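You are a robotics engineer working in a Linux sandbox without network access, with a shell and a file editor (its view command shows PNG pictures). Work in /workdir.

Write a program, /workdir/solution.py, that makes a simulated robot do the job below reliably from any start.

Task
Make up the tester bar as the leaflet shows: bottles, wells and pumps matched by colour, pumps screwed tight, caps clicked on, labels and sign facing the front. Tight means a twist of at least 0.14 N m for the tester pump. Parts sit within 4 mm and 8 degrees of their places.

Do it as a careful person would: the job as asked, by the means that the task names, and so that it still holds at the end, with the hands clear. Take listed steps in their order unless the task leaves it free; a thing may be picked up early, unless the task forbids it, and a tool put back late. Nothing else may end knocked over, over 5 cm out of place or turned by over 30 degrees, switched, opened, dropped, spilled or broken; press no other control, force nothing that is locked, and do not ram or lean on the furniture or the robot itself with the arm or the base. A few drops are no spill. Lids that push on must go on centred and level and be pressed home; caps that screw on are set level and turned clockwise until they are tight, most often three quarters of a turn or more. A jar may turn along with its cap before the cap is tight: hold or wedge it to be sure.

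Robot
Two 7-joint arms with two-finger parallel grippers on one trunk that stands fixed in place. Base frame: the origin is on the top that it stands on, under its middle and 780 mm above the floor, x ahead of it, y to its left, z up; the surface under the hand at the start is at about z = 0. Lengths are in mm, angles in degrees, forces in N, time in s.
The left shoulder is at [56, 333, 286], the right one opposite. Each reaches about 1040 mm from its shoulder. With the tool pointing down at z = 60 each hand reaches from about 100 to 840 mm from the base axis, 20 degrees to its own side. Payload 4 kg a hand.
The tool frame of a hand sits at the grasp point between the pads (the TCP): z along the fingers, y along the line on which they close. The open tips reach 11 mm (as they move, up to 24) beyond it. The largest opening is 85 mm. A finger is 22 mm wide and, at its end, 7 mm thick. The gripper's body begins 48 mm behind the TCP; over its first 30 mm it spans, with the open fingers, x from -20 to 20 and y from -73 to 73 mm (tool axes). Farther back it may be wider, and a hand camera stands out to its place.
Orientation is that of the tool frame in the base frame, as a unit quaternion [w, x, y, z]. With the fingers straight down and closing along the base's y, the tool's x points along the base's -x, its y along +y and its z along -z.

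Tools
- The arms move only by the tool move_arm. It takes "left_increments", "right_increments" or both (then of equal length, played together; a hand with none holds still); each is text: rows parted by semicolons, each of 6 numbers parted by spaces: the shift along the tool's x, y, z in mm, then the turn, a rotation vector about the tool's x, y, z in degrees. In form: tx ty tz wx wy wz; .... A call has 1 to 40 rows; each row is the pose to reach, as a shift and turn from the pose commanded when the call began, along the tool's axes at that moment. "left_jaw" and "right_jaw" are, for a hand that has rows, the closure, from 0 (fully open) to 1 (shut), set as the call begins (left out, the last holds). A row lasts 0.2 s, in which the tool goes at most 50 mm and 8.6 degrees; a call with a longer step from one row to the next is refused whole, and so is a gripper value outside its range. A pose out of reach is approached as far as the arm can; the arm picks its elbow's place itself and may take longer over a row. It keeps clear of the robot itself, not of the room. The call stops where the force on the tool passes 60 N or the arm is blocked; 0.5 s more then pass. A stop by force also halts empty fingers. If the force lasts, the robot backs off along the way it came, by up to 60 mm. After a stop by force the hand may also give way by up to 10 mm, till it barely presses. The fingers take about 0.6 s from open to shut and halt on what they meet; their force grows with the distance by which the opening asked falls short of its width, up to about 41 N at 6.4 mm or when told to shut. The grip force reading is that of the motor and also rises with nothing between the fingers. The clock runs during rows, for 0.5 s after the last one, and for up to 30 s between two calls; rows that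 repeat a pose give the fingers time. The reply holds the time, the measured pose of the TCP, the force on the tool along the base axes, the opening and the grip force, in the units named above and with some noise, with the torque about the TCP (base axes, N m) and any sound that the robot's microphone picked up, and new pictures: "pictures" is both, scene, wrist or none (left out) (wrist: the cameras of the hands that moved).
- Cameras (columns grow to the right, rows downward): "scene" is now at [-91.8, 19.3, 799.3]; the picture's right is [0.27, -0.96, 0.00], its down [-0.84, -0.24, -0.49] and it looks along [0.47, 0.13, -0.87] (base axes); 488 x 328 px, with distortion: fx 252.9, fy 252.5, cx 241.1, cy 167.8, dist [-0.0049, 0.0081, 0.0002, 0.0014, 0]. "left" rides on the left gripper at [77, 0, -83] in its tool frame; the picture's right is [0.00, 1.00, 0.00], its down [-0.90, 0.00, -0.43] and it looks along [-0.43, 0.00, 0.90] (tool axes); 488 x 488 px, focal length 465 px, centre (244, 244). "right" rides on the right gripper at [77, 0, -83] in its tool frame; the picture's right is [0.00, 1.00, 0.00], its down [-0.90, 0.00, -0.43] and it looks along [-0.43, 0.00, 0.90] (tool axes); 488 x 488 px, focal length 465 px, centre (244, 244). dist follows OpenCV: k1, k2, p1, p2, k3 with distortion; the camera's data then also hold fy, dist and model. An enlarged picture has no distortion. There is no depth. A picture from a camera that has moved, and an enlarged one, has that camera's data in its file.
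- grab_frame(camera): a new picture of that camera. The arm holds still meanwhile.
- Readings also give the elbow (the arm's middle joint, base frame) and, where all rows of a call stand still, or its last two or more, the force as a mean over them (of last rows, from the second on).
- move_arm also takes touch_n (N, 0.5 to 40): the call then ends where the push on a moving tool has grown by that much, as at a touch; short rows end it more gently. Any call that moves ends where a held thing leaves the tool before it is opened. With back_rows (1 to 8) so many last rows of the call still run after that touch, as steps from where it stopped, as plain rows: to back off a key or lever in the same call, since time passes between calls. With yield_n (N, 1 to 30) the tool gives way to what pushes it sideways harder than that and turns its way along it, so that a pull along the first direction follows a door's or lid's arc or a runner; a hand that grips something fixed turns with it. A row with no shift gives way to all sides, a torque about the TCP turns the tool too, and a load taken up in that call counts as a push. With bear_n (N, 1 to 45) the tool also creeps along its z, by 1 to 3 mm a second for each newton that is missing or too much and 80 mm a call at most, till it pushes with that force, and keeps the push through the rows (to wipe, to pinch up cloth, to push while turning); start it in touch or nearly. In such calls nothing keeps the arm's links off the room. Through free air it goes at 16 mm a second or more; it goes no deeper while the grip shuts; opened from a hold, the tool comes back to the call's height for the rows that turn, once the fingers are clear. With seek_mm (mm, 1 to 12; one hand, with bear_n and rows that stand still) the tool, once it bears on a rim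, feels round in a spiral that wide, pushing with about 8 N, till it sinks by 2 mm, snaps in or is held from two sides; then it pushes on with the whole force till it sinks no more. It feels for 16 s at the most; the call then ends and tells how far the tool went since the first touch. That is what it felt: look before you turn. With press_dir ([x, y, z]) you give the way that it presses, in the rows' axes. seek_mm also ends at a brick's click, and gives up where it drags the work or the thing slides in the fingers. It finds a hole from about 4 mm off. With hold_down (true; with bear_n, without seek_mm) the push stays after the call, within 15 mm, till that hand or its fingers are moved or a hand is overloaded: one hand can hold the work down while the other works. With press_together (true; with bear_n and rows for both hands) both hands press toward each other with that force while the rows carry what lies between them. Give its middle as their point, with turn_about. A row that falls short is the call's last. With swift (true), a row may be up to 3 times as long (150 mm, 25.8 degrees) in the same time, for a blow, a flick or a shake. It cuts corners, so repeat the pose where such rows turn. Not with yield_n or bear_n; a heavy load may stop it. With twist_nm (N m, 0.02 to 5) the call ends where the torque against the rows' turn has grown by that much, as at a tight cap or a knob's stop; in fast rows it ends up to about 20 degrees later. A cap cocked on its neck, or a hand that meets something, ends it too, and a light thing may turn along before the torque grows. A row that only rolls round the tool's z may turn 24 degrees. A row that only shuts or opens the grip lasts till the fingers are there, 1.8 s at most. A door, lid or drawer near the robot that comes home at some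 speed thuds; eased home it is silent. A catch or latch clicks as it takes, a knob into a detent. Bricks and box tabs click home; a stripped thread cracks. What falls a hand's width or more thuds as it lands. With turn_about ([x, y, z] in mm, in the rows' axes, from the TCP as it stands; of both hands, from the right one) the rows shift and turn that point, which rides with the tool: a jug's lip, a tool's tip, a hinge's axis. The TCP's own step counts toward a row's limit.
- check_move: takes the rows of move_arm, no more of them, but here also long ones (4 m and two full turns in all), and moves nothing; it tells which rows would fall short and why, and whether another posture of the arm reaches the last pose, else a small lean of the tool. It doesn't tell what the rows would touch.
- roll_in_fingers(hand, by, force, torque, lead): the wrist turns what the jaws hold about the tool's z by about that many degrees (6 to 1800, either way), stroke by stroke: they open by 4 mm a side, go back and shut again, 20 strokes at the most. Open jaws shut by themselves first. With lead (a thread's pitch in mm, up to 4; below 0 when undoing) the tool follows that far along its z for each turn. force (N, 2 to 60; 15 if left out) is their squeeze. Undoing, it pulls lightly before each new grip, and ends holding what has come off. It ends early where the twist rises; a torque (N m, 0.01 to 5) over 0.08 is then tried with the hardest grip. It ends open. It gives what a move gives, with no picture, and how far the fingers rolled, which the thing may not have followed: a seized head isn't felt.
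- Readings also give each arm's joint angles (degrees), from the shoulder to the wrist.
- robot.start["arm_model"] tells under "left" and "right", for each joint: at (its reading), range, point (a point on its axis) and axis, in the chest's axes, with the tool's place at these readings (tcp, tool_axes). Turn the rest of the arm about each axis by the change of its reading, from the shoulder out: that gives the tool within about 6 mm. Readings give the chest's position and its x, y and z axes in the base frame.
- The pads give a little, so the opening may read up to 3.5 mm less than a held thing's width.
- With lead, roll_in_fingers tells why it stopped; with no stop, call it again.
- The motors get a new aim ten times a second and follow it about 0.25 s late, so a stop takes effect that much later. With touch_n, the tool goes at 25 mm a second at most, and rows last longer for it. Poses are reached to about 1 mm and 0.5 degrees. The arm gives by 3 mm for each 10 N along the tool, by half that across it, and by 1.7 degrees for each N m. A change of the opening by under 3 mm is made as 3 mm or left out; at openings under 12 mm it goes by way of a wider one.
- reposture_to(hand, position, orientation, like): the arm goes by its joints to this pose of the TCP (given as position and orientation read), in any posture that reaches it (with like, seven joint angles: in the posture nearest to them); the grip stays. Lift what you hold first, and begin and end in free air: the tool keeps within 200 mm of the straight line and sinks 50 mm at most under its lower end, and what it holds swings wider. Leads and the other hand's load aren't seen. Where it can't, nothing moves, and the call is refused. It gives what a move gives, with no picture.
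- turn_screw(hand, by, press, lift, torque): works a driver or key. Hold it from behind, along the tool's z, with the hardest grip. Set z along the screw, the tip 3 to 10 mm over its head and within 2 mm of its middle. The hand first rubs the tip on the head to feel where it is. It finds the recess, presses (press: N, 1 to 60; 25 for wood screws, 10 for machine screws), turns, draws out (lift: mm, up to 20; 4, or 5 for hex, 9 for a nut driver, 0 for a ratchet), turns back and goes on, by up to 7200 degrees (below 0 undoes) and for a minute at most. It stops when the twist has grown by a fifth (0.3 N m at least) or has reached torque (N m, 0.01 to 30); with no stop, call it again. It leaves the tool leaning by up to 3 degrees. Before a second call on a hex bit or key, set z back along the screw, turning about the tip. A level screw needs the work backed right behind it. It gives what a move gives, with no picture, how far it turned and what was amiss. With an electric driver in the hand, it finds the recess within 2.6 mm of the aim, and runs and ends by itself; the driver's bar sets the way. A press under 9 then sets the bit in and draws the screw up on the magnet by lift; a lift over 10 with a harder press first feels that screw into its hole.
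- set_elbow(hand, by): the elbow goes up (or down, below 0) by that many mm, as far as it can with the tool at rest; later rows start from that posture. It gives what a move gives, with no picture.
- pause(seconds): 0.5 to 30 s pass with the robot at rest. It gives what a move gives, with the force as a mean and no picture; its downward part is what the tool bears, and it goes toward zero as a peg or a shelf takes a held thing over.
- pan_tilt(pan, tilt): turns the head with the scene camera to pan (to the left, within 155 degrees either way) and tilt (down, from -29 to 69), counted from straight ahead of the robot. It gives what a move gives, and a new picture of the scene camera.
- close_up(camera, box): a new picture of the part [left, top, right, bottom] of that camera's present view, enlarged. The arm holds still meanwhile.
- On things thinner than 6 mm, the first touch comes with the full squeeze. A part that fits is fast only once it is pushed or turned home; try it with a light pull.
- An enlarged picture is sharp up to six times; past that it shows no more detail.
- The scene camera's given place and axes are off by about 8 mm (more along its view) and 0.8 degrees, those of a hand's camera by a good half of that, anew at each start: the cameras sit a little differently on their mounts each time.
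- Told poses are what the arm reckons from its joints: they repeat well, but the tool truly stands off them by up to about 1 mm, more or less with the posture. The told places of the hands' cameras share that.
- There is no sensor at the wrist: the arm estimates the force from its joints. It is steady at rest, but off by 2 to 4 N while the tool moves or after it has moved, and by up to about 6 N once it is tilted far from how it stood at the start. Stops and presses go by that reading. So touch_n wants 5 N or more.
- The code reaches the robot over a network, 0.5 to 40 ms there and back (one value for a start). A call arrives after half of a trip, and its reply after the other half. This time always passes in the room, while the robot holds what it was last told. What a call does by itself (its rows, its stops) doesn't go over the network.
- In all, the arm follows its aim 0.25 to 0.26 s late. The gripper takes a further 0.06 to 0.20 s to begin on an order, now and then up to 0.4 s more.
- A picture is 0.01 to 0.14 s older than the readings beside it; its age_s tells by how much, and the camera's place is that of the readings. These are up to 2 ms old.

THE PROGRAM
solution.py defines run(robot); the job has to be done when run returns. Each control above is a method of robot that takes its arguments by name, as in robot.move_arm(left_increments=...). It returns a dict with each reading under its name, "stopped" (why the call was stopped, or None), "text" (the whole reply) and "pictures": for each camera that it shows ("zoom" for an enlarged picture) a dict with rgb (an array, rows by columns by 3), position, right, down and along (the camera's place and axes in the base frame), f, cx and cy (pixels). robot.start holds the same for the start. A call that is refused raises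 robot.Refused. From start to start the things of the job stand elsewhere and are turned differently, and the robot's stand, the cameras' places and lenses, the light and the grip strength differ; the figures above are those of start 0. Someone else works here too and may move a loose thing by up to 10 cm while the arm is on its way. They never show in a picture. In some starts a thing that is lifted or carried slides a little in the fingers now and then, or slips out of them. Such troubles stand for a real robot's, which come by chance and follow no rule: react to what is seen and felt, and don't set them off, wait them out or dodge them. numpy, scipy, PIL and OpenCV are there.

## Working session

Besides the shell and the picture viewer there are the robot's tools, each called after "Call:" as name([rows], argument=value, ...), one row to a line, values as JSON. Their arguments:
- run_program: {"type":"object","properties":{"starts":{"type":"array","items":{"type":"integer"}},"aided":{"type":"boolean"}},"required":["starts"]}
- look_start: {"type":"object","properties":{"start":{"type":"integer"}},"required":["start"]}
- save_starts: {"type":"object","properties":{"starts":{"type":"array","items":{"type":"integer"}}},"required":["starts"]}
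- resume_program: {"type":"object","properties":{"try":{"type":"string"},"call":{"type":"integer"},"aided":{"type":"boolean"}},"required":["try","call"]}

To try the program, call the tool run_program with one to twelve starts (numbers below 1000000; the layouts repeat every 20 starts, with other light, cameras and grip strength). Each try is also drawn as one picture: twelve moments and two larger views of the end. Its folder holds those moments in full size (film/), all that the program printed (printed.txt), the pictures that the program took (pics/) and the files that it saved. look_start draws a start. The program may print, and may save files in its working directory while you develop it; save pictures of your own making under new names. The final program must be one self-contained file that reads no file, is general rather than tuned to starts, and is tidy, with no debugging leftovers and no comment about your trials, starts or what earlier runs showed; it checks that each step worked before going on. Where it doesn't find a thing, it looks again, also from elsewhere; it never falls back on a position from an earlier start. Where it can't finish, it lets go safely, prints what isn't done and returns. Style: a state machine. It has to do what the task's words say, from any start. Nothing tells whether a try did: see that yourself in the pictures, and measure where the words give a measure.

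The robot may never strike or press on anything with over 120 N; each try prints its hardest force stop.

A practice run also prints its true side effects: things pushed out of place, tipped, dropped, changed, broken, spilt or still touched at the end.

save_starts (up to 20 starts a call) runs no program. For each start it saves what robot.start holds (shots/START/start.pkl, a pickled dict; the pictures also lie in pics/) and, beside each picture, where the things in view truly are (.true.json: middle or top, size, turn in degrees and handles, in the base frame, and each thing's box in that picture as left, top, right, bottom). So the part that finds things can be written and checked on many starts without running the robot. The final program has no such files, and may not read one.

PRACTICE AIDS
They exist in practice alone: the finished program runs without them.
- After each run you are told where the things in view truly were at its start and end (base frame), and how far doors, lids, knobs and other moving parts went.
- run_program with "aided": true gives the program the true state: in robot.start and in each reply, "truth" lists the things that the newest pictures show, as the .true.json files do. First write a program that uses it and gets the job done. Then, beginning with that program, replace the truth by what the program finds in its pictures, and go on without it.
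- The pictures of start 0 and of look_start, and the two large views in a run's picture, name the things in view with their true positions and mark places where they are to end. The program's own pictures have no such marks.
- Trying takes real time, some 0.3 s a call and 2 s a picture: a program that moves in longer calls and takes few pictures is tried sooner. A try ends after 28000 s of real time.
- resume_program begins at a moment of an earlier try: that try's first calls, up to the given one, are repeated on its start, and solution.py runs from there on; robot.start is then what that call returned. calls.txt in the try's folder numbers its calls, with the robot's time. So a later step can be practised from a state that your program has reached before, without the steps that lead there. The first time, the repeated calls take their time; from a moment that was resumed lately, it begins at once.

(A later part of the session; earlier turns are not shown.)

```bash
cd /workdir && ls && wc -l src/*.py dev/*.py && cat build.sh && cat src/p1_geometry.py src/p2_arm.py
```

```text
__pycache__
build.sh
dev
mont.py
pics
runs
shots
solution.py
src
start0
   107 src/p1_geometry.py
   172 src/p2_arm.py
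   141 src/p3_shapes.py
   326 src/p4_vision.py
   211 src/p5_world.py
   141 src/p6_plan.py
   560 src/p7_job.py
    47 dev/ba0.py
    56 dev/base0.py
    42 dev/col.py
    15 dev/data.py
    44 dev/dims.py
    39 dev/ex1.py
    45 dev/ex2.py
    53 dev/ex3.py
    24 dev/ex4.py
    24 dev/ex5.py
    33 dev/ex6.py
    64 dev/ex7.py
    24 dev/m1.py
    46 dev/m2.py
    55 dev/meas.py
    14 dev/sheet.py
     9 dev/t_kin.py
    10 dev/v0.py
    16 dev/v1.py
    10 dev/v2.py
    29 dev/v3.py
    19 dev/v4.py
    33 dev/v5.py
    26 dev/v6.py
    23 dev/v7.py
    27 dev/vis.py
    80 dev/wrap.py
  2565 total
#!/bin/bash
cd /workdir
if [ "$1" = dev ]; then cat src/p*.py dev/wrap.py > solution.py; else cat src/p*.py > solution.py; fi
python3 -m py_compile solution.py && wc -l solution.py
"""Makes up the tester bar: bottles into their wells, pumps screwed on, caps clicked on, sign into its slot.

Lengths are in mm and angles in degrees. A pose is a 4 x 4 matrix in the base frame. The frame of a part lies
in the middle of its foot, with z along its axis and x out of its front.
"""
import enum
import itertools
import math
from dataclasses import dataclass, field

import cv2
import numpy as np
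from scipy.spatial.transform import Rotation


# ---------------------------------------------------------------- geometry

def shift(x=0.0, y=0.0, z=0.0):
    pose = np.eye(4)
    pose[:3, 3] = x, y, z
    return pose


def turn(x=0.0, y=0.0, z=0.0):
    """The turn by a rotation vector."""
    pose = np.eye(4)
    pose[:3, :3] = cv2.Rodrigues(np.radians([x, y, z]))[0]
    return pose


def inverse(pose):
    result = np.eye(4)
    result[:3, :3] = pose[:3, :3].T
    result[:3, 3] = -pose[:3, 3] @ pose[:3, :3]
    return result


def apply(pose, points):
    return np.asarray(points, float) @ pose[:3, :3].T + pose[:3, 3]


def as_step(pose):
    """The shift and the rotation vector that make up a pose."""
    return np.r_[pose[:3, 3], Rotation.from_matrix(pose[:3, :3]).as_rotvec(degrees=True)]


def from_step(step):
    return shift(*step[:3]) @ turn(*step[3:6])


def difference(a, b):
    """The distance and the angle between two poses."""
    step = as_step(inverse(a) @ b)
    return np.linalg.norm(step[:3]), np.linalg.norm(step[3:])


def raised(pose, height):
    return shift(z=height) @ pose


def heading(vector):
    return math.degrees(math.atan2(vector[1], vector[0]))


def wrap(angle):
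    return (angle + 180.0) % 360.0 - 180.0


def slant(pose):
    """The angle between a frame's z and the vertical."""
    return math.degrees(math.acos(np.clip(pose[2, 2], -1.0, 1.0)))


def downward(side, lean=0.0):
    """A tool that points down with its camera towards `side`; `lean` moves the wrist to that side too."""
    return turn(z=side) @ turn(x=180) @ turn(y=-lean)


def oval(z, half_x, half_y, power=2.0, count=48):
    angle = np.linspace(0.0, 2 * np.pi, count, endpoint=False)
    cos, sin = np.cos(angle), np.sin(angle)
    radius = (abs(cos) ** power + abs(sin) ** power) ** (-1 / power)
    return np.c_[half_x * radius * cos, half_y * radius * sin, np.full(count, float(z))]


def rectangle(z, half_x, half_y):
    return np.array([[half_x, half_y, z], [-half_x, half_y, z], [-half_x, -half_y, z], [half_x, -half_y, z]], float)


def block(pose, low, high, half_x, half_y, corner=0.0):
    """An obstacle: a box between two heights of a frame, with rounded upright edges."""
    return inverse(pose @ shift(z=(low + high) / 2)), (half_x, half_y, (high - low) / 2), corner


class Obstacles:
    def __init__(self, blocks):
        frames, halves, corners = (np.array(column, float) for column in zip(*blocks))
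        self.axes, self.origins = frames[:, :3, :3].transpose(0, 2, 1), frames[:, None, :3, 3]
        self.corners = corners[:, None]
        self.halves = halves[:, None] - self.corners[..., None] * [1, 1, 0]

    def clearance(self, pose, balls):
        """The least gap between the obstacles and balls (x, y, z, radius) that ride on a pose."""
        x, y, z = np.moveaxis(abs(apply(pose, balls[:, :3]) @ self.axes + self.origins) - self.halves, 2, 0)
        flat = np.hypot(np.maximum(x, 0), np.maximum(y, 0)) + np.minimum(np.maximum(x, y), 0) - self.corners
        gaps = np.hypot(np.maximum(flat, 0), np.maximum(z, 0)) + np.minimum(np.maximum(flat, z), 0)
        return float((gaps - balls[:, 3]).min())


# ---------------------------------------------------------------- the arms

UPPER_ARM, FOREARM, WRIST_TO_TCP = 420.8, 314.3, 309.5
JOINT_LOW = np.array([-165, -115, -165, 16, -165, 12, -166])
JOINT_HIGH = np.array([165, 115, 165, 143, 165, 112, 166])
FULL_OPENING = 85.0
CAMERA_IN_TOOL = shift(77, 0, -83) @ turn(y=-25.45) @ turn(z=90)


class Trouble(Exception):
    """A step didn't work out."""


def finger_reach(opening):
    """How far the fingertips stand beyond the TCP."""
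    return 24.0 - 13.0 * (opening / FULL_OPENING) ** 2.5


def hand_balls(opening):
    """The hand as balls (x, y, z, radius) in the tool frame."""
    tip, half, share = finger_reach(opening), opening / 2, opening / FULL_OPENING
    heel = np.array([half + 23, tip - 52])
    knuckle = np.array([52 + 15 * share, -63 - 27 * share])
    finger = [(x, half + 3, tip - 2.5, 3) for x in (-8.5, 0, 8.5)]
    finger += [(x, half + 7, tip - back, 7) for x in (-5, 5) for back in (12, 20, 28, 36)]
    finger += [(x, half + 9, tip - back, 9) for x in (-11, 11) for back in (46, 58)]
    finger += [(x, *(heel + (knuckle - heel) * t), 10) for x in (-6, 6) for t in (0, 0.25, 0.5, 0.75, 1)]
    finger += [(0, 38, -92, 20), (0, 0, -59, 12), (14, 14, -59, 12), (-14, 14, -59, 12), (0, 26, -59, 12)]
    finger += [(x, 5, z, 12) for x in (76, 91) for z in (-92, -106)]
    finger += [(x, y, -152, 19) for x, y in ((66, 0), (66, 28), (38, 30))]
    finger += [(-44, 9, z, 13) for z in (-96, -112)] + [(50, 0, -108, 16)]
    trunk = [(0, 0, z, 39) for z in (-92, -115, -138)] + [(0, 0, z, 48) for z in range(-185, -336, -30)]
    return np.vstack([finger, np.array(finger) * [1, -1, 1, 1], trunk])


class Arm:
    """One arm: its readings, its kinematics with the elbow up, and its moves."""

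    def __init__(self, robot, side):
        self.robot, self.side = robot, side
        self.sign = 1 if side == 'left' else -1
        self.directions = np.array([-self.sign, 1, self.sign, 1, self.sign, 1, self.sign])
        base = robot.start['arm_model'][side]['point'][0]
        self.shoulder = np.array([base[0], base[1], 0.0]) + robot.start['chest position']
        self.mount, self.white = np.zeros(6), np.ones(3, np.float32)
        self.read(robot.start)

    def read(self, reply):
        w, x, y, z = reply[self.side + '_orientation']
        self.pose = shift(*reply[self.side + '_position'])
        self.pose[:3, :3] = Rotation.from_quat([x, y, z, w]).as_matrix()
        self.angles = np.array(reply[self.side + '_joint angles']) * self.directions
        self.opening = reply[self.side + '_opening']
        self.force = np.array(reply[self.side + '_contact_force'])
        self.torque = np.array(reply[self.side + '_wrist_torque'])
        return reply

    def angles_for(self, pose):
        """The joint angles that reach a pose with the elbow up, or None."""
        wrist = pose[:3, 3] - pose[:3, 2] * WRIST_TO_TCP - self.shoulder
        span = np.linalg.norm(wrist)
        if not UPPER_ARM - FOREARM < span < UPPER_ARM + FOREARM:
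            return None
        bend = math.acos((span ** 2 - UPPER_ARM ** 2 - FOREARM ** 2) / (2 * UPPER_ARM * FOREARM))
        pitch = math.acos(wrist[2] / span) - math.atan2(FOREARM * math.sin(bend), UPPER_ARM + FOREARM * math.cos(bend))
        swing, pitch, bend = heading(wrist), math.degrees(pitch), math.degrees(bend)
        rest = inverse(turn(z=swing) @ turn(y=pitch + bend)) @ pose
        return np.array([swing, pitch, 0.0, bend, heading(rest[:2, 2]), slant(rest), heading(rest[2, :2] * [1, -1])])

    def pose_at(self, angles):
        swing, pitch, _, bend, twist, nod, roll = angles
        return (shift(*self.shoulder) @ turn(z=swing) @ turn(y=pitch) @ shift(z=UPPER_ARM) @ turn(y=bend)
                @ shift(z=FOREARM) @ turn(z=twist) @ turn(y=nod) @ shift(z=WRIST_TO_TCP) @ turn(z=roll + 180))

    def leeway(self, pose):
        """How far the joints stay inside their working range at a pose; below 0 if it is out of reach."""
        angles = self.angles_for(pose)
        return -1.0 if angles is None else float(np.minimum(angles - JOINT_LOW, JOINT_HIGH - angles).min())

    def play(self, poses, opening=None, **options):
        """Runs through poses, one to a row, in one call."""
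        origin = inverse(self.pose)
        rows = (' '.join('%.2f' % value for value in as_step(origin @ pose)) for pose in poses)
        options[self.side + '_increments'] = '; '.join(rows)
        if opening is not None:
            options[self.side + '_jaw'] = float(np.clip(1 - opening / FULL_OPENING, 0, 1))
        return self.read(self.robot.move_arm(**options))

    def move(self, goal, pace=35.0, rest=0, **options):
        """Goes straight to a pose at `pace` mm a row and stands there for `rest` rows."""
        start, step = self.pose, as_step(inverse(self.pose) @ goal)
        count = max(1, math.ceil(np.linalg.norm(step[:3]) / pace), math.ceil(np.linalg.norm(step[3:]) / 7))
        count = min(count, 40 - rest)
        return self.play([start @ from_step(step * (k + 1) / count) for k in range(count)] + [goal] * rest, **options)

    def go(self, goal, **options):
        """A move through free air, which has to arrive."""
        stopped = self.move(goal, **options)['stopped']
        if stopped or difference(self.pose, goal)[0] > 8:
            raise Trouble('the %s arm fell short of its aim (%s)' % (self.side, stopped or 'out of reach'))

    def settle(self, goal, within=0.35):
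        """Takes out what is left between the tool and a pose nearby."""
        for _ in range(3):
            distance, angle = difference(self.pose, goal)
            if distance < within and angle < within:
                break
            self.move(goal, rest=1)

    def set_opening(self, opening):
        return self.play([self.pose] * 4, opening)

    def swing_to(self, pose):
        """Goes to a pose by the joints and ends with the elbow up. Tells whether the robot took the order."""
        x, y, z, w = Rotation.from_matrix(pose[:3, :3]).as_quat()
        try:
            reply = self.read(self.robot.reposture_to(
                hand=self.side, position=pose[:3, 3].tolist(), orientation=[float(v) for v in (w, x, y, z)],
                like=(self.angles_for(pose) * self.directions).tolist()))
        except self.robot.Refused:
            return False
        if reply['stopped']:
            raise Trouble('the %s arm was stopped on its way (%s)' % (self.side, reply['stopped']))
        return True

    def way_between(self, start, goal, count):
        first, last = self.angles_for(start), self.angles_for(goal)
        return [self.pose_at(first + (last - first) * k / count) for k in range(count + 1)]

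    def lifted_to(self, pose, height):
        """The pose moved up to a height, or as near to it as the arm reaches."""
        lift = height - pose[2, 3]
        while lift > 0 and self.leeway(raised(pose, lift)) < min(0.0, self.leeway(pose) + 0.5):
            lift -= 10
        return raised(pose, max(lift, 0))

    def travel(self, goal, obstacles, balls):
        """Goes up, across and down to a pose, no higher than it takes to keep the balls off the obstacles."""
        best = None
        for height in max(self.pose[2, 3], goal[2, 3]) + np.arange(0, 330, 25):
            start, end = self.lifted_to(self.pose, height), self.lifted_to(goal, height)
            if self.angles_for(start) is None or self.angles_for(end) is None:
                continue
            gaps = np.array([obstacles.clearance(pose, balls) for pose in self.way_between(start, end, 30)])
            spare = gaps.min() - min(22.0, max(min(gaps[0], gaps[-1]) - 1, 10.0))
            if best is None or spare > best[0]:
                best = spare, start, end
            if spare >= 0:
                break
        if best is None or best[0] < -10:
            raise Trouble('there is no free way for the %s arm' % self.side)
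        _, start, end = best
        if difference(self.pose, start)[0] > 2:
            self.go(start)
        change = abs(self.angles_for(end) - self.angles_for(start))
        if change.max() > 8 or abs(self.angles - self.angles_for(start)).max() > 45:
            hops = self.way_between(start, end, max(1, math.ceil(change[:6].max() / 50)))
            for before, pose in zip(hops, hops[1:]):
                if not self.swing_to(pose):
                    for part_way in self.way_between(before, pose, 4)[1:]:
                        self.go(part_way)
        elif difference(end, goal)[0] > 2:
            self.go(end)
        self.go(goal, rest=1)

    def view_pose(self, point, side, distance, slope=0.0):
        """The pose whose camera sees a point from `slope` degrees off the vertical, towards `side`."""
        tool = downward(side, slope - 25.45)
        camera = tool @ CAMERA_IN_TOOL
        return shift(*(np.asarray(point) - camera[:3, 3] - camera[:3, 2] * distance)) @ tool
```

```bash
cd /workdir && cat src/p3_shapes.py src/p6_plan.py
```

```text
# ---------------------------------------------------------------- the things

@dataclass(eq=False)
class Shape:
    """What a thing looks like and how much room it takes.

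    solids: convex pieces (corners, paint) from the foot up; the paint None stands for the thing's own colour.
    rims: sharp edges (corners, paint, whether it bounds a hole, whether it faces up or down).
    blocks: (low, high, half_x, half_y, corner) for keeping clear of it.
    rests: the poses that it takes on a level top at the origin, the upright one first.
    """
    solids: list
    rims: list
    blocks: list
    rests: list
    round: bool = False
    yaw_step: float = 15.0

    def __post_init__(self):
        self.middle = np.array([0.0, 0.0, (max(self.blocks[0][0], 0) + self.blocks[-1][1]) / 2])
        balls = []
        for low, high, half_x, half_y, _ in self.blocks:
            radius = min(half_x, half_y, (high - low) / 2)
            spans = ((radius - half_x, half_x - radius), (radius - half_y, half_y - radius), (low + radius, high - radius))
            axes = [np.linspace(a, b, 1 + math.ceil((b - a) / 10)) for a, b in spans]
            balls += [(*place, radius + 2) for place in itertools.product(*axes)]
        self.balls = np.array(balls)

    def blocks_at(self, pose):
        return [block(pose, *sizes) for sizes in self.blocks]


def stack(*rings):
    return np.vstack([oval(*ring) for ring in rings])


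def lying(middle, height):
    return shift(z=height) @ turn(y=90) @ shift(z=-middle)


OVAL = 2.6
BOTTLE_HEIGHT, WELL_DEPTH, WELL_PITCH, BAR_HEIGHT = 116.0, 26.0, 78.0, 42.0
SLOT_AHEAD, SLOT_DEPTH = 55.0, 11.0
TUBE_LENGTH = 85.0

BOTTLE = Shape(
    solids=[(stack((2, 15.9, 23.8, OVAL), (90, 15.9, 23.8, OVAL), (95.8, 14, 20, 2.3), (101, 11, 11.5)), None),
            (stack((102, 11.9, 11.9), (116, 10.7, 10.7)), None)],
    rims=[(oval(116, 10.7, 10.7), None, False, 1), (oval(116, 8.85, 8.85), None, True, 1)],
    blocks=[(0, 94, 16, 24, 12), (94, 101, 14, 19, 13), (101, 116, 11.3, 11.3, 11.3)],
    rests=[np.eye(4), lying(58, 16)])
PUMP = Shape(
    solids=[(stack((2, 15, 15), (17.1, 15, 15), (18.3, 13.8, 13.8)), None),
            (stack((18.3, 10.2, 10.2), (27, 10.2, 10.2)), 'white'),
            (stack((32, 8.3, 8.3), (46, 8.3, 8.3), (46.5, 7.8, 7.8)), 'white')],
    rims=[],
    blocks=[(-TUBE_LENGTH, 0, 2.5, 2.5, 2.5), (0, 18, 15.3, 15.3, 15.3), (18, 46, 10.3, 10.3, 10.3)],
    rests=[np.eye(4), lying(23, 15.3)], round=True)
CAP = Shape(
    solids=[(stack((0, 13.25, 13.25), (32.8, 13.25, 13.25), (33.9, 12.1, 12.1)), None)],
    rims=[], blocks=[(0, 34, 13, 13, 13)],
    rests=[np.eye(4), lying(17, 13)], round=True)
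SIGN = Shape(
    solids=[(np.vstack([rectangle(0, 2, 75), rectangle(42, 2, 75)]), None)],
    rims=[], blocks=[(0, 42, 2, 75, 0)],
    rests=[np.eye(4), lying(21, 2)], yaw_step=4.0)
WELL = Shape(
    solids=[],
    rims=[(oval(WELL_DEPTH, 20.8, 28.8, OVAL), None, False, 1), (oval(WELL_DEPTH, 18.25, 26.25, OVAL), None, True, 1)],
    blocks=[(0, WELL_DEPTH, 21, 29, 15)], rests=[np.eye(4)])
SLOT = Shape(
    solids=[],
    rims=[(rectangle(SLOT_DEPTH, 5.4, 78.75), None, False, 1), (rectangle(SLOT_DEPTH, 3.9, 77.25), None, True, 1)],
    blocks=[(0, SLOT_DEPTH, 5.5, 79, 0)], rests=[np.eye(4)])
LEAFLET_LEAN = turn(y=-30)
LEAFLET = Shape(
    solids=[(apply(LEAFLET_LEAN @ shift(z=152.5) @ turn(y=90), rectangle(0, 152.5, 211)), 'white')],
    rims=[], blocks=[(0, 305, 2, 211, 0)], rests=[np.eye(4)])


@dataclass(eq=False)
class Kind:
    """How a sort of part is found, held and put in its place."""
    name: str
    shape: Shape
    patch: tuple          # bounds for the area of its patch of paint in a picture
    grips: tuple          # (the camera's side, width between the pads, penalty)
    grip_height: float    # where on its axis the pads take it
    squeeze: float        # the opening asked falls short of the width by so much
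    most_lean: float      # of the tool against its axis when it is put in
    seat: float           # the height of its foot over the well's floor once it is put in
    entry: float          # how far over that it meets the place's rim
    leftover: float       # the most that may be missing to the seat
    face: np.ndarray = None   # points of the print on its front


ALL_ROUND = range(0, 360, 20)
BOTTLES = Kind('bottle', BOTTLE, (500, 7500), ((90, 32, 0), (270, 32, 0), (0, 48, 20), (180, 48, 20)), 81, 32, 53,
               0.0, WELL_DEPTH, 3.0, np.mgrid[15.5:16, -10:10:9j, 56:78:12j].reshape(3, -1).T)
PUMPS = Kind('pump', PUMP, (100, 1100), tuple((side, 30, 0) for side in ALL_ROUND), 11, 30, 53,
             107.0, 9 + TUBE_LENGTH, 4.5)
CAPS = Kind('cap', CAP, (250, 2500), tuple((side, 26.5, 0) for side in ALL_ROUND), 22, 4.5, 53, 119.0, 29.0, 5.5)
SIGNS = Kind('sign', SIGN, (250, 9000), ((90, 4, 0), (270, 4, 0)), 39, 4, 15,
             0.0, SLOT_DEPTH, 3.5, np.mgrid[2:3, -45:45:31j, 14:34:9j].reshape(3, -1).T)
STEPS = (BOTTLES, PUMPS, CAPS, SIGNS)
THREAD_PITCH, THREAD_TRAVEL = 3.2, 5.0


@dataclass(eq=False)
class Part:
    kind: Kind
    colour: str
    pose: np.ndarray = None     # None while it isn't known where it is
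    last_seen: np.ndarray = None
    views: list = field(default_factory=list)   # those that show it at this pose
    oriented: bool = False      # its front or its open end has been made out
    loose: bool = True

    def __str__(self):
        return '%s %s' % (self.colour, self.kind.name)

    @property
    def shape(self):
        return self.kind.shape

    @property
    def paint(self):
        return 'tinted' if self.kind is PUMPS else self.colour

    @property
    def pieces(self):
        return [(self.shape, self.paint, np.eye(4))]

    @property
    def middle(self):
        return apply(self.pose, self.shape.middle)

    def lose(self, where):
        self.pose, self.last_seen, self.views, self.oriented, self.loose = None, np.array(where), [], False, True


# ---------------------------------------------------------------- choosing grips

LEANS = (0, 8, 15, 22, 30, 37, 45, 53, 60, 75, 90, 105, 120, 135, 150, 165, 180)
HOVER = 60.0
PICK_GAP, RELEASE_GAP = 16.0, 9.0
STROKE = 120.0


@dataclass
class Plan:
    cost: float
    arm: Arm
    hold: np.ndarray     # the tool in the part's frame
    width: float
    target: np.ndarray = None   # where the part goes
    final: bool = True          # False if it is only set down on the way


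def hold_on(kind, side, lean):
    """The tool's pose in a part's frame. A leaning tool takes less of the pads, to keep their corners up."""
    return shift(z=kind.grip_height) @ downward(side, lean) @ shift(z=-(14 if lean == 0 else 16 if abs(lean) < 10 else 19))


class Planner:
    """Weighs poses of the hands against the arms' reach and the things around, with one part left out."""

    def __init__(self, world, active, part=None, failures=()):
        self.world, self.active, self.part, self.failures = world, active, part, failures
        floor = MAT if part is None or part.pose is None else min(MAT, lowest(part.shape, part.pose))
        self.solid = Obstacles(world.blocks(part, floor))
        self.doubtful = Obstacles(world.clutter) if world.clutter else None
        self.hands = {}

    def cost_at(self, arm, tool, opening, lift=0.0):
        """What speaks against a pose that is reached from `lift` above; infinite if it can't be."""
        leeway = arm.leeway(tool)
        if leeway >= 0 and lift:
            leeway = min(leeway, arm.leeway(raised(tool, lift)))
        if leeway < 0:
            return math.inf
        if opening not in self.hands:
            balls = hand_balls(opening)
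            self.hands[opening] = balls[balls[:, 2] > -15], balls[balls[:, 2] <= -15]
        tips, rest = self.hands[opening]
        tip_gap, gap = self.solid.clearance(tool, tips), self.solid.clearance(tool, rest)
        if tip_gap < 1.0 or gap < 2.5:
            return math.inf
        cost = 5 * math.exp(-tip_gap / 3) + 22 * math.exp(-gap / 7) + 6 * math.exp(-leeway / 3)
        if self.doubtful:
            cost += 25 * math.exp(-max(self.doubtful.clearance(tool, rest), -8) / 8)
        for failed_arm, pose in self.failures:
            distance, angle = difference(pose, tool)
            cost += 25 * (failed_arm is arm and distance < 25 and angle < 25)
        return cost

    def switch_cost(self, arm):
        return 0.0 if arm is self.active else 8.0

    def best_pose(self, options, opening):
        """The best of (penalty, arm, pose) for an empty hand: (arm, pose)."""
        costs = [penalty + self.switch_cost(arm) + self.cost_at(arm, pose, opening) for penalty, arm, pose in options]
        if min(costs) == math.inf:
            raise Trouble('no hand gets there')
        return options[int(np.argmin(costs))][1:]

    def placing(self, arm, hold, width, targets, lift):
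        """The best of the part's target poses for a hold: (cost, target)."""
        usable = [target for target in targets if slant(target @ hold) > 120]
        costs = [self.cost_at(arm, target @ hold, width + RELEASE_GAP, lift) for target in usable]
        return (min(costs), usable[int(np.argmin(costs))]) if usable else (math.inf, None)

    def transfer(self, pose, targets, final):
        """The best way for one hand to take the part from a pose to one of the targets, or None."""
        kind, best = self.part.kind, None
        lift = max(HOVER, kind.entry + 35) if final else HOVER
        pick_lift = TUBE_LENGTH + 30 if kind is PUMPS and slant(pose) < 45 else HOVER
        groups = [kind.grips] if kind.shape.round else [[grip] for grip in kind.grips]
        for size in LEANS:
            if final and (size > kind.most_lean or best and 0.4 * size > best.cost):
                break
            for lean, arm, grips in itertools.product({size, -size}, self.world.arms, groups):
                picks = []
                for side, width, penalty in grips:
                    hold = hold_on(kind, side, lean)
                    tool = pose @ hold
                    if slant(tool) > 125 and abs(tool[2, 1]) < 0.15:
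                        cost = penalty + 0.2 * (180 - slant(tool)) + self.cost_at(arm, tool, width + PICK_GAP, pick_lift)
                        picks.append(Plan(cost + self.switch_cost(arm), arm, hold, width, final=final))
                plan = min(picks, key=lambda pick: pick.cost, default=None)
                if plan is None or plan.cost >= (best.cost if best else math.inf):
                    continue
                cost, plan.target = self.placing(arm, plan.hold, plan.width, targets, lift)
                if cost < math.inf:
                    plan.cost += cost + 0.2 * (180 - slant(plan.target @ plan.hold))
                    best = plan if best is None or plan.cost < best.cost else best
        return best

    def resting_places(self):
        """Poses for setting the part down on the free mat beyond the bar's inner end, upright ones first."""
        shape, bar = self.part.shape, self.world.bar
        spots = [apply(bar, [ahead, along, MAT - WELL_FLOOR]) for along in (280, 260, 300, 240, 320) for ahead in (15, 0, 35)]
        probe = np.array([[0, 0, 30.0, 0]])
        things = Obstacles(self.world.blocks(self.part, -100) + self.world.clutter)
        spot = max(spots, key=lambda place: min(things.clearance(shift(*place), probe), 95))
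        rests = shape.rests[1:] if self.part.kind is PUMPS else shape.rests[:1] if self.part.kind is SIGNS else shape.rests
        poses = [shift(*spot) @ turn(z=heading(bar[:2, 0]) + yaw) @ rest for rest in rests for yaw in (0, 180, 90, 270, 45, 225)]
        return [pose for pose in poses if things.clearance(pose, shape.balls) > 8]

    def route(self, targets):
        """The next transfer that brings the part to one of the targets, by way of the mat if need be."""
        best = self.transfer(self.part.pose, targets, True)
        if best is not None and best.cost < 50:
            return best
        for place in self.resting_places():
            turned = [place @ turn(z=yaw) for yaw in ALL_ROUND] if self.part.shape.round else [place]
            onward = self.transfer(place, targets, True)
            first = onward and self.transfer(self.part.pose, turned, False)
            if first:
                first.cost += onward.cost + 10
                return first if best is None or first.cost < best.cost else best
        return best

    def screwing(self, pose):
        """The arm and the hold from which a clockwise stroke about a pump's axis is free: (arm, hold)."""
        best = (math.inf, None, None)
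        for size in LEANS[:5]:
            for lean, arm, side in itertools.product({size, -size}, self.world.arms, ALL_ROUND):
                hold = hold_on(PUMPS, side, lean)
                tools = [pose @ turn(z=-angle) @ hold for angle in np.linspace(0, STROKE, 7)]
                if 0.6 * size > best[0] or min(arm.leeway(raised(tool, -THREAD_TRAVEL)) for tool in tools) < 0:
                    continue
                rolls = [arm.angles_for(tool)[6] for tool in tools]
                if np.ptp(rolls) < 180:
                    cost = max(self.cost_at(arm, tool, 30 + PICK_GAP, HOVER) for tool in tools)
                    cost += 0.6 * size + self.switch_cost(arm) + abs(rolls[0] - arm.angles[6]) / 200
                    best = (cost, arm, hold) if cost < best[0] else best
        if best[1] is None:
            raise Trouble('no hand can turn the pump')
        return best[1:]
```

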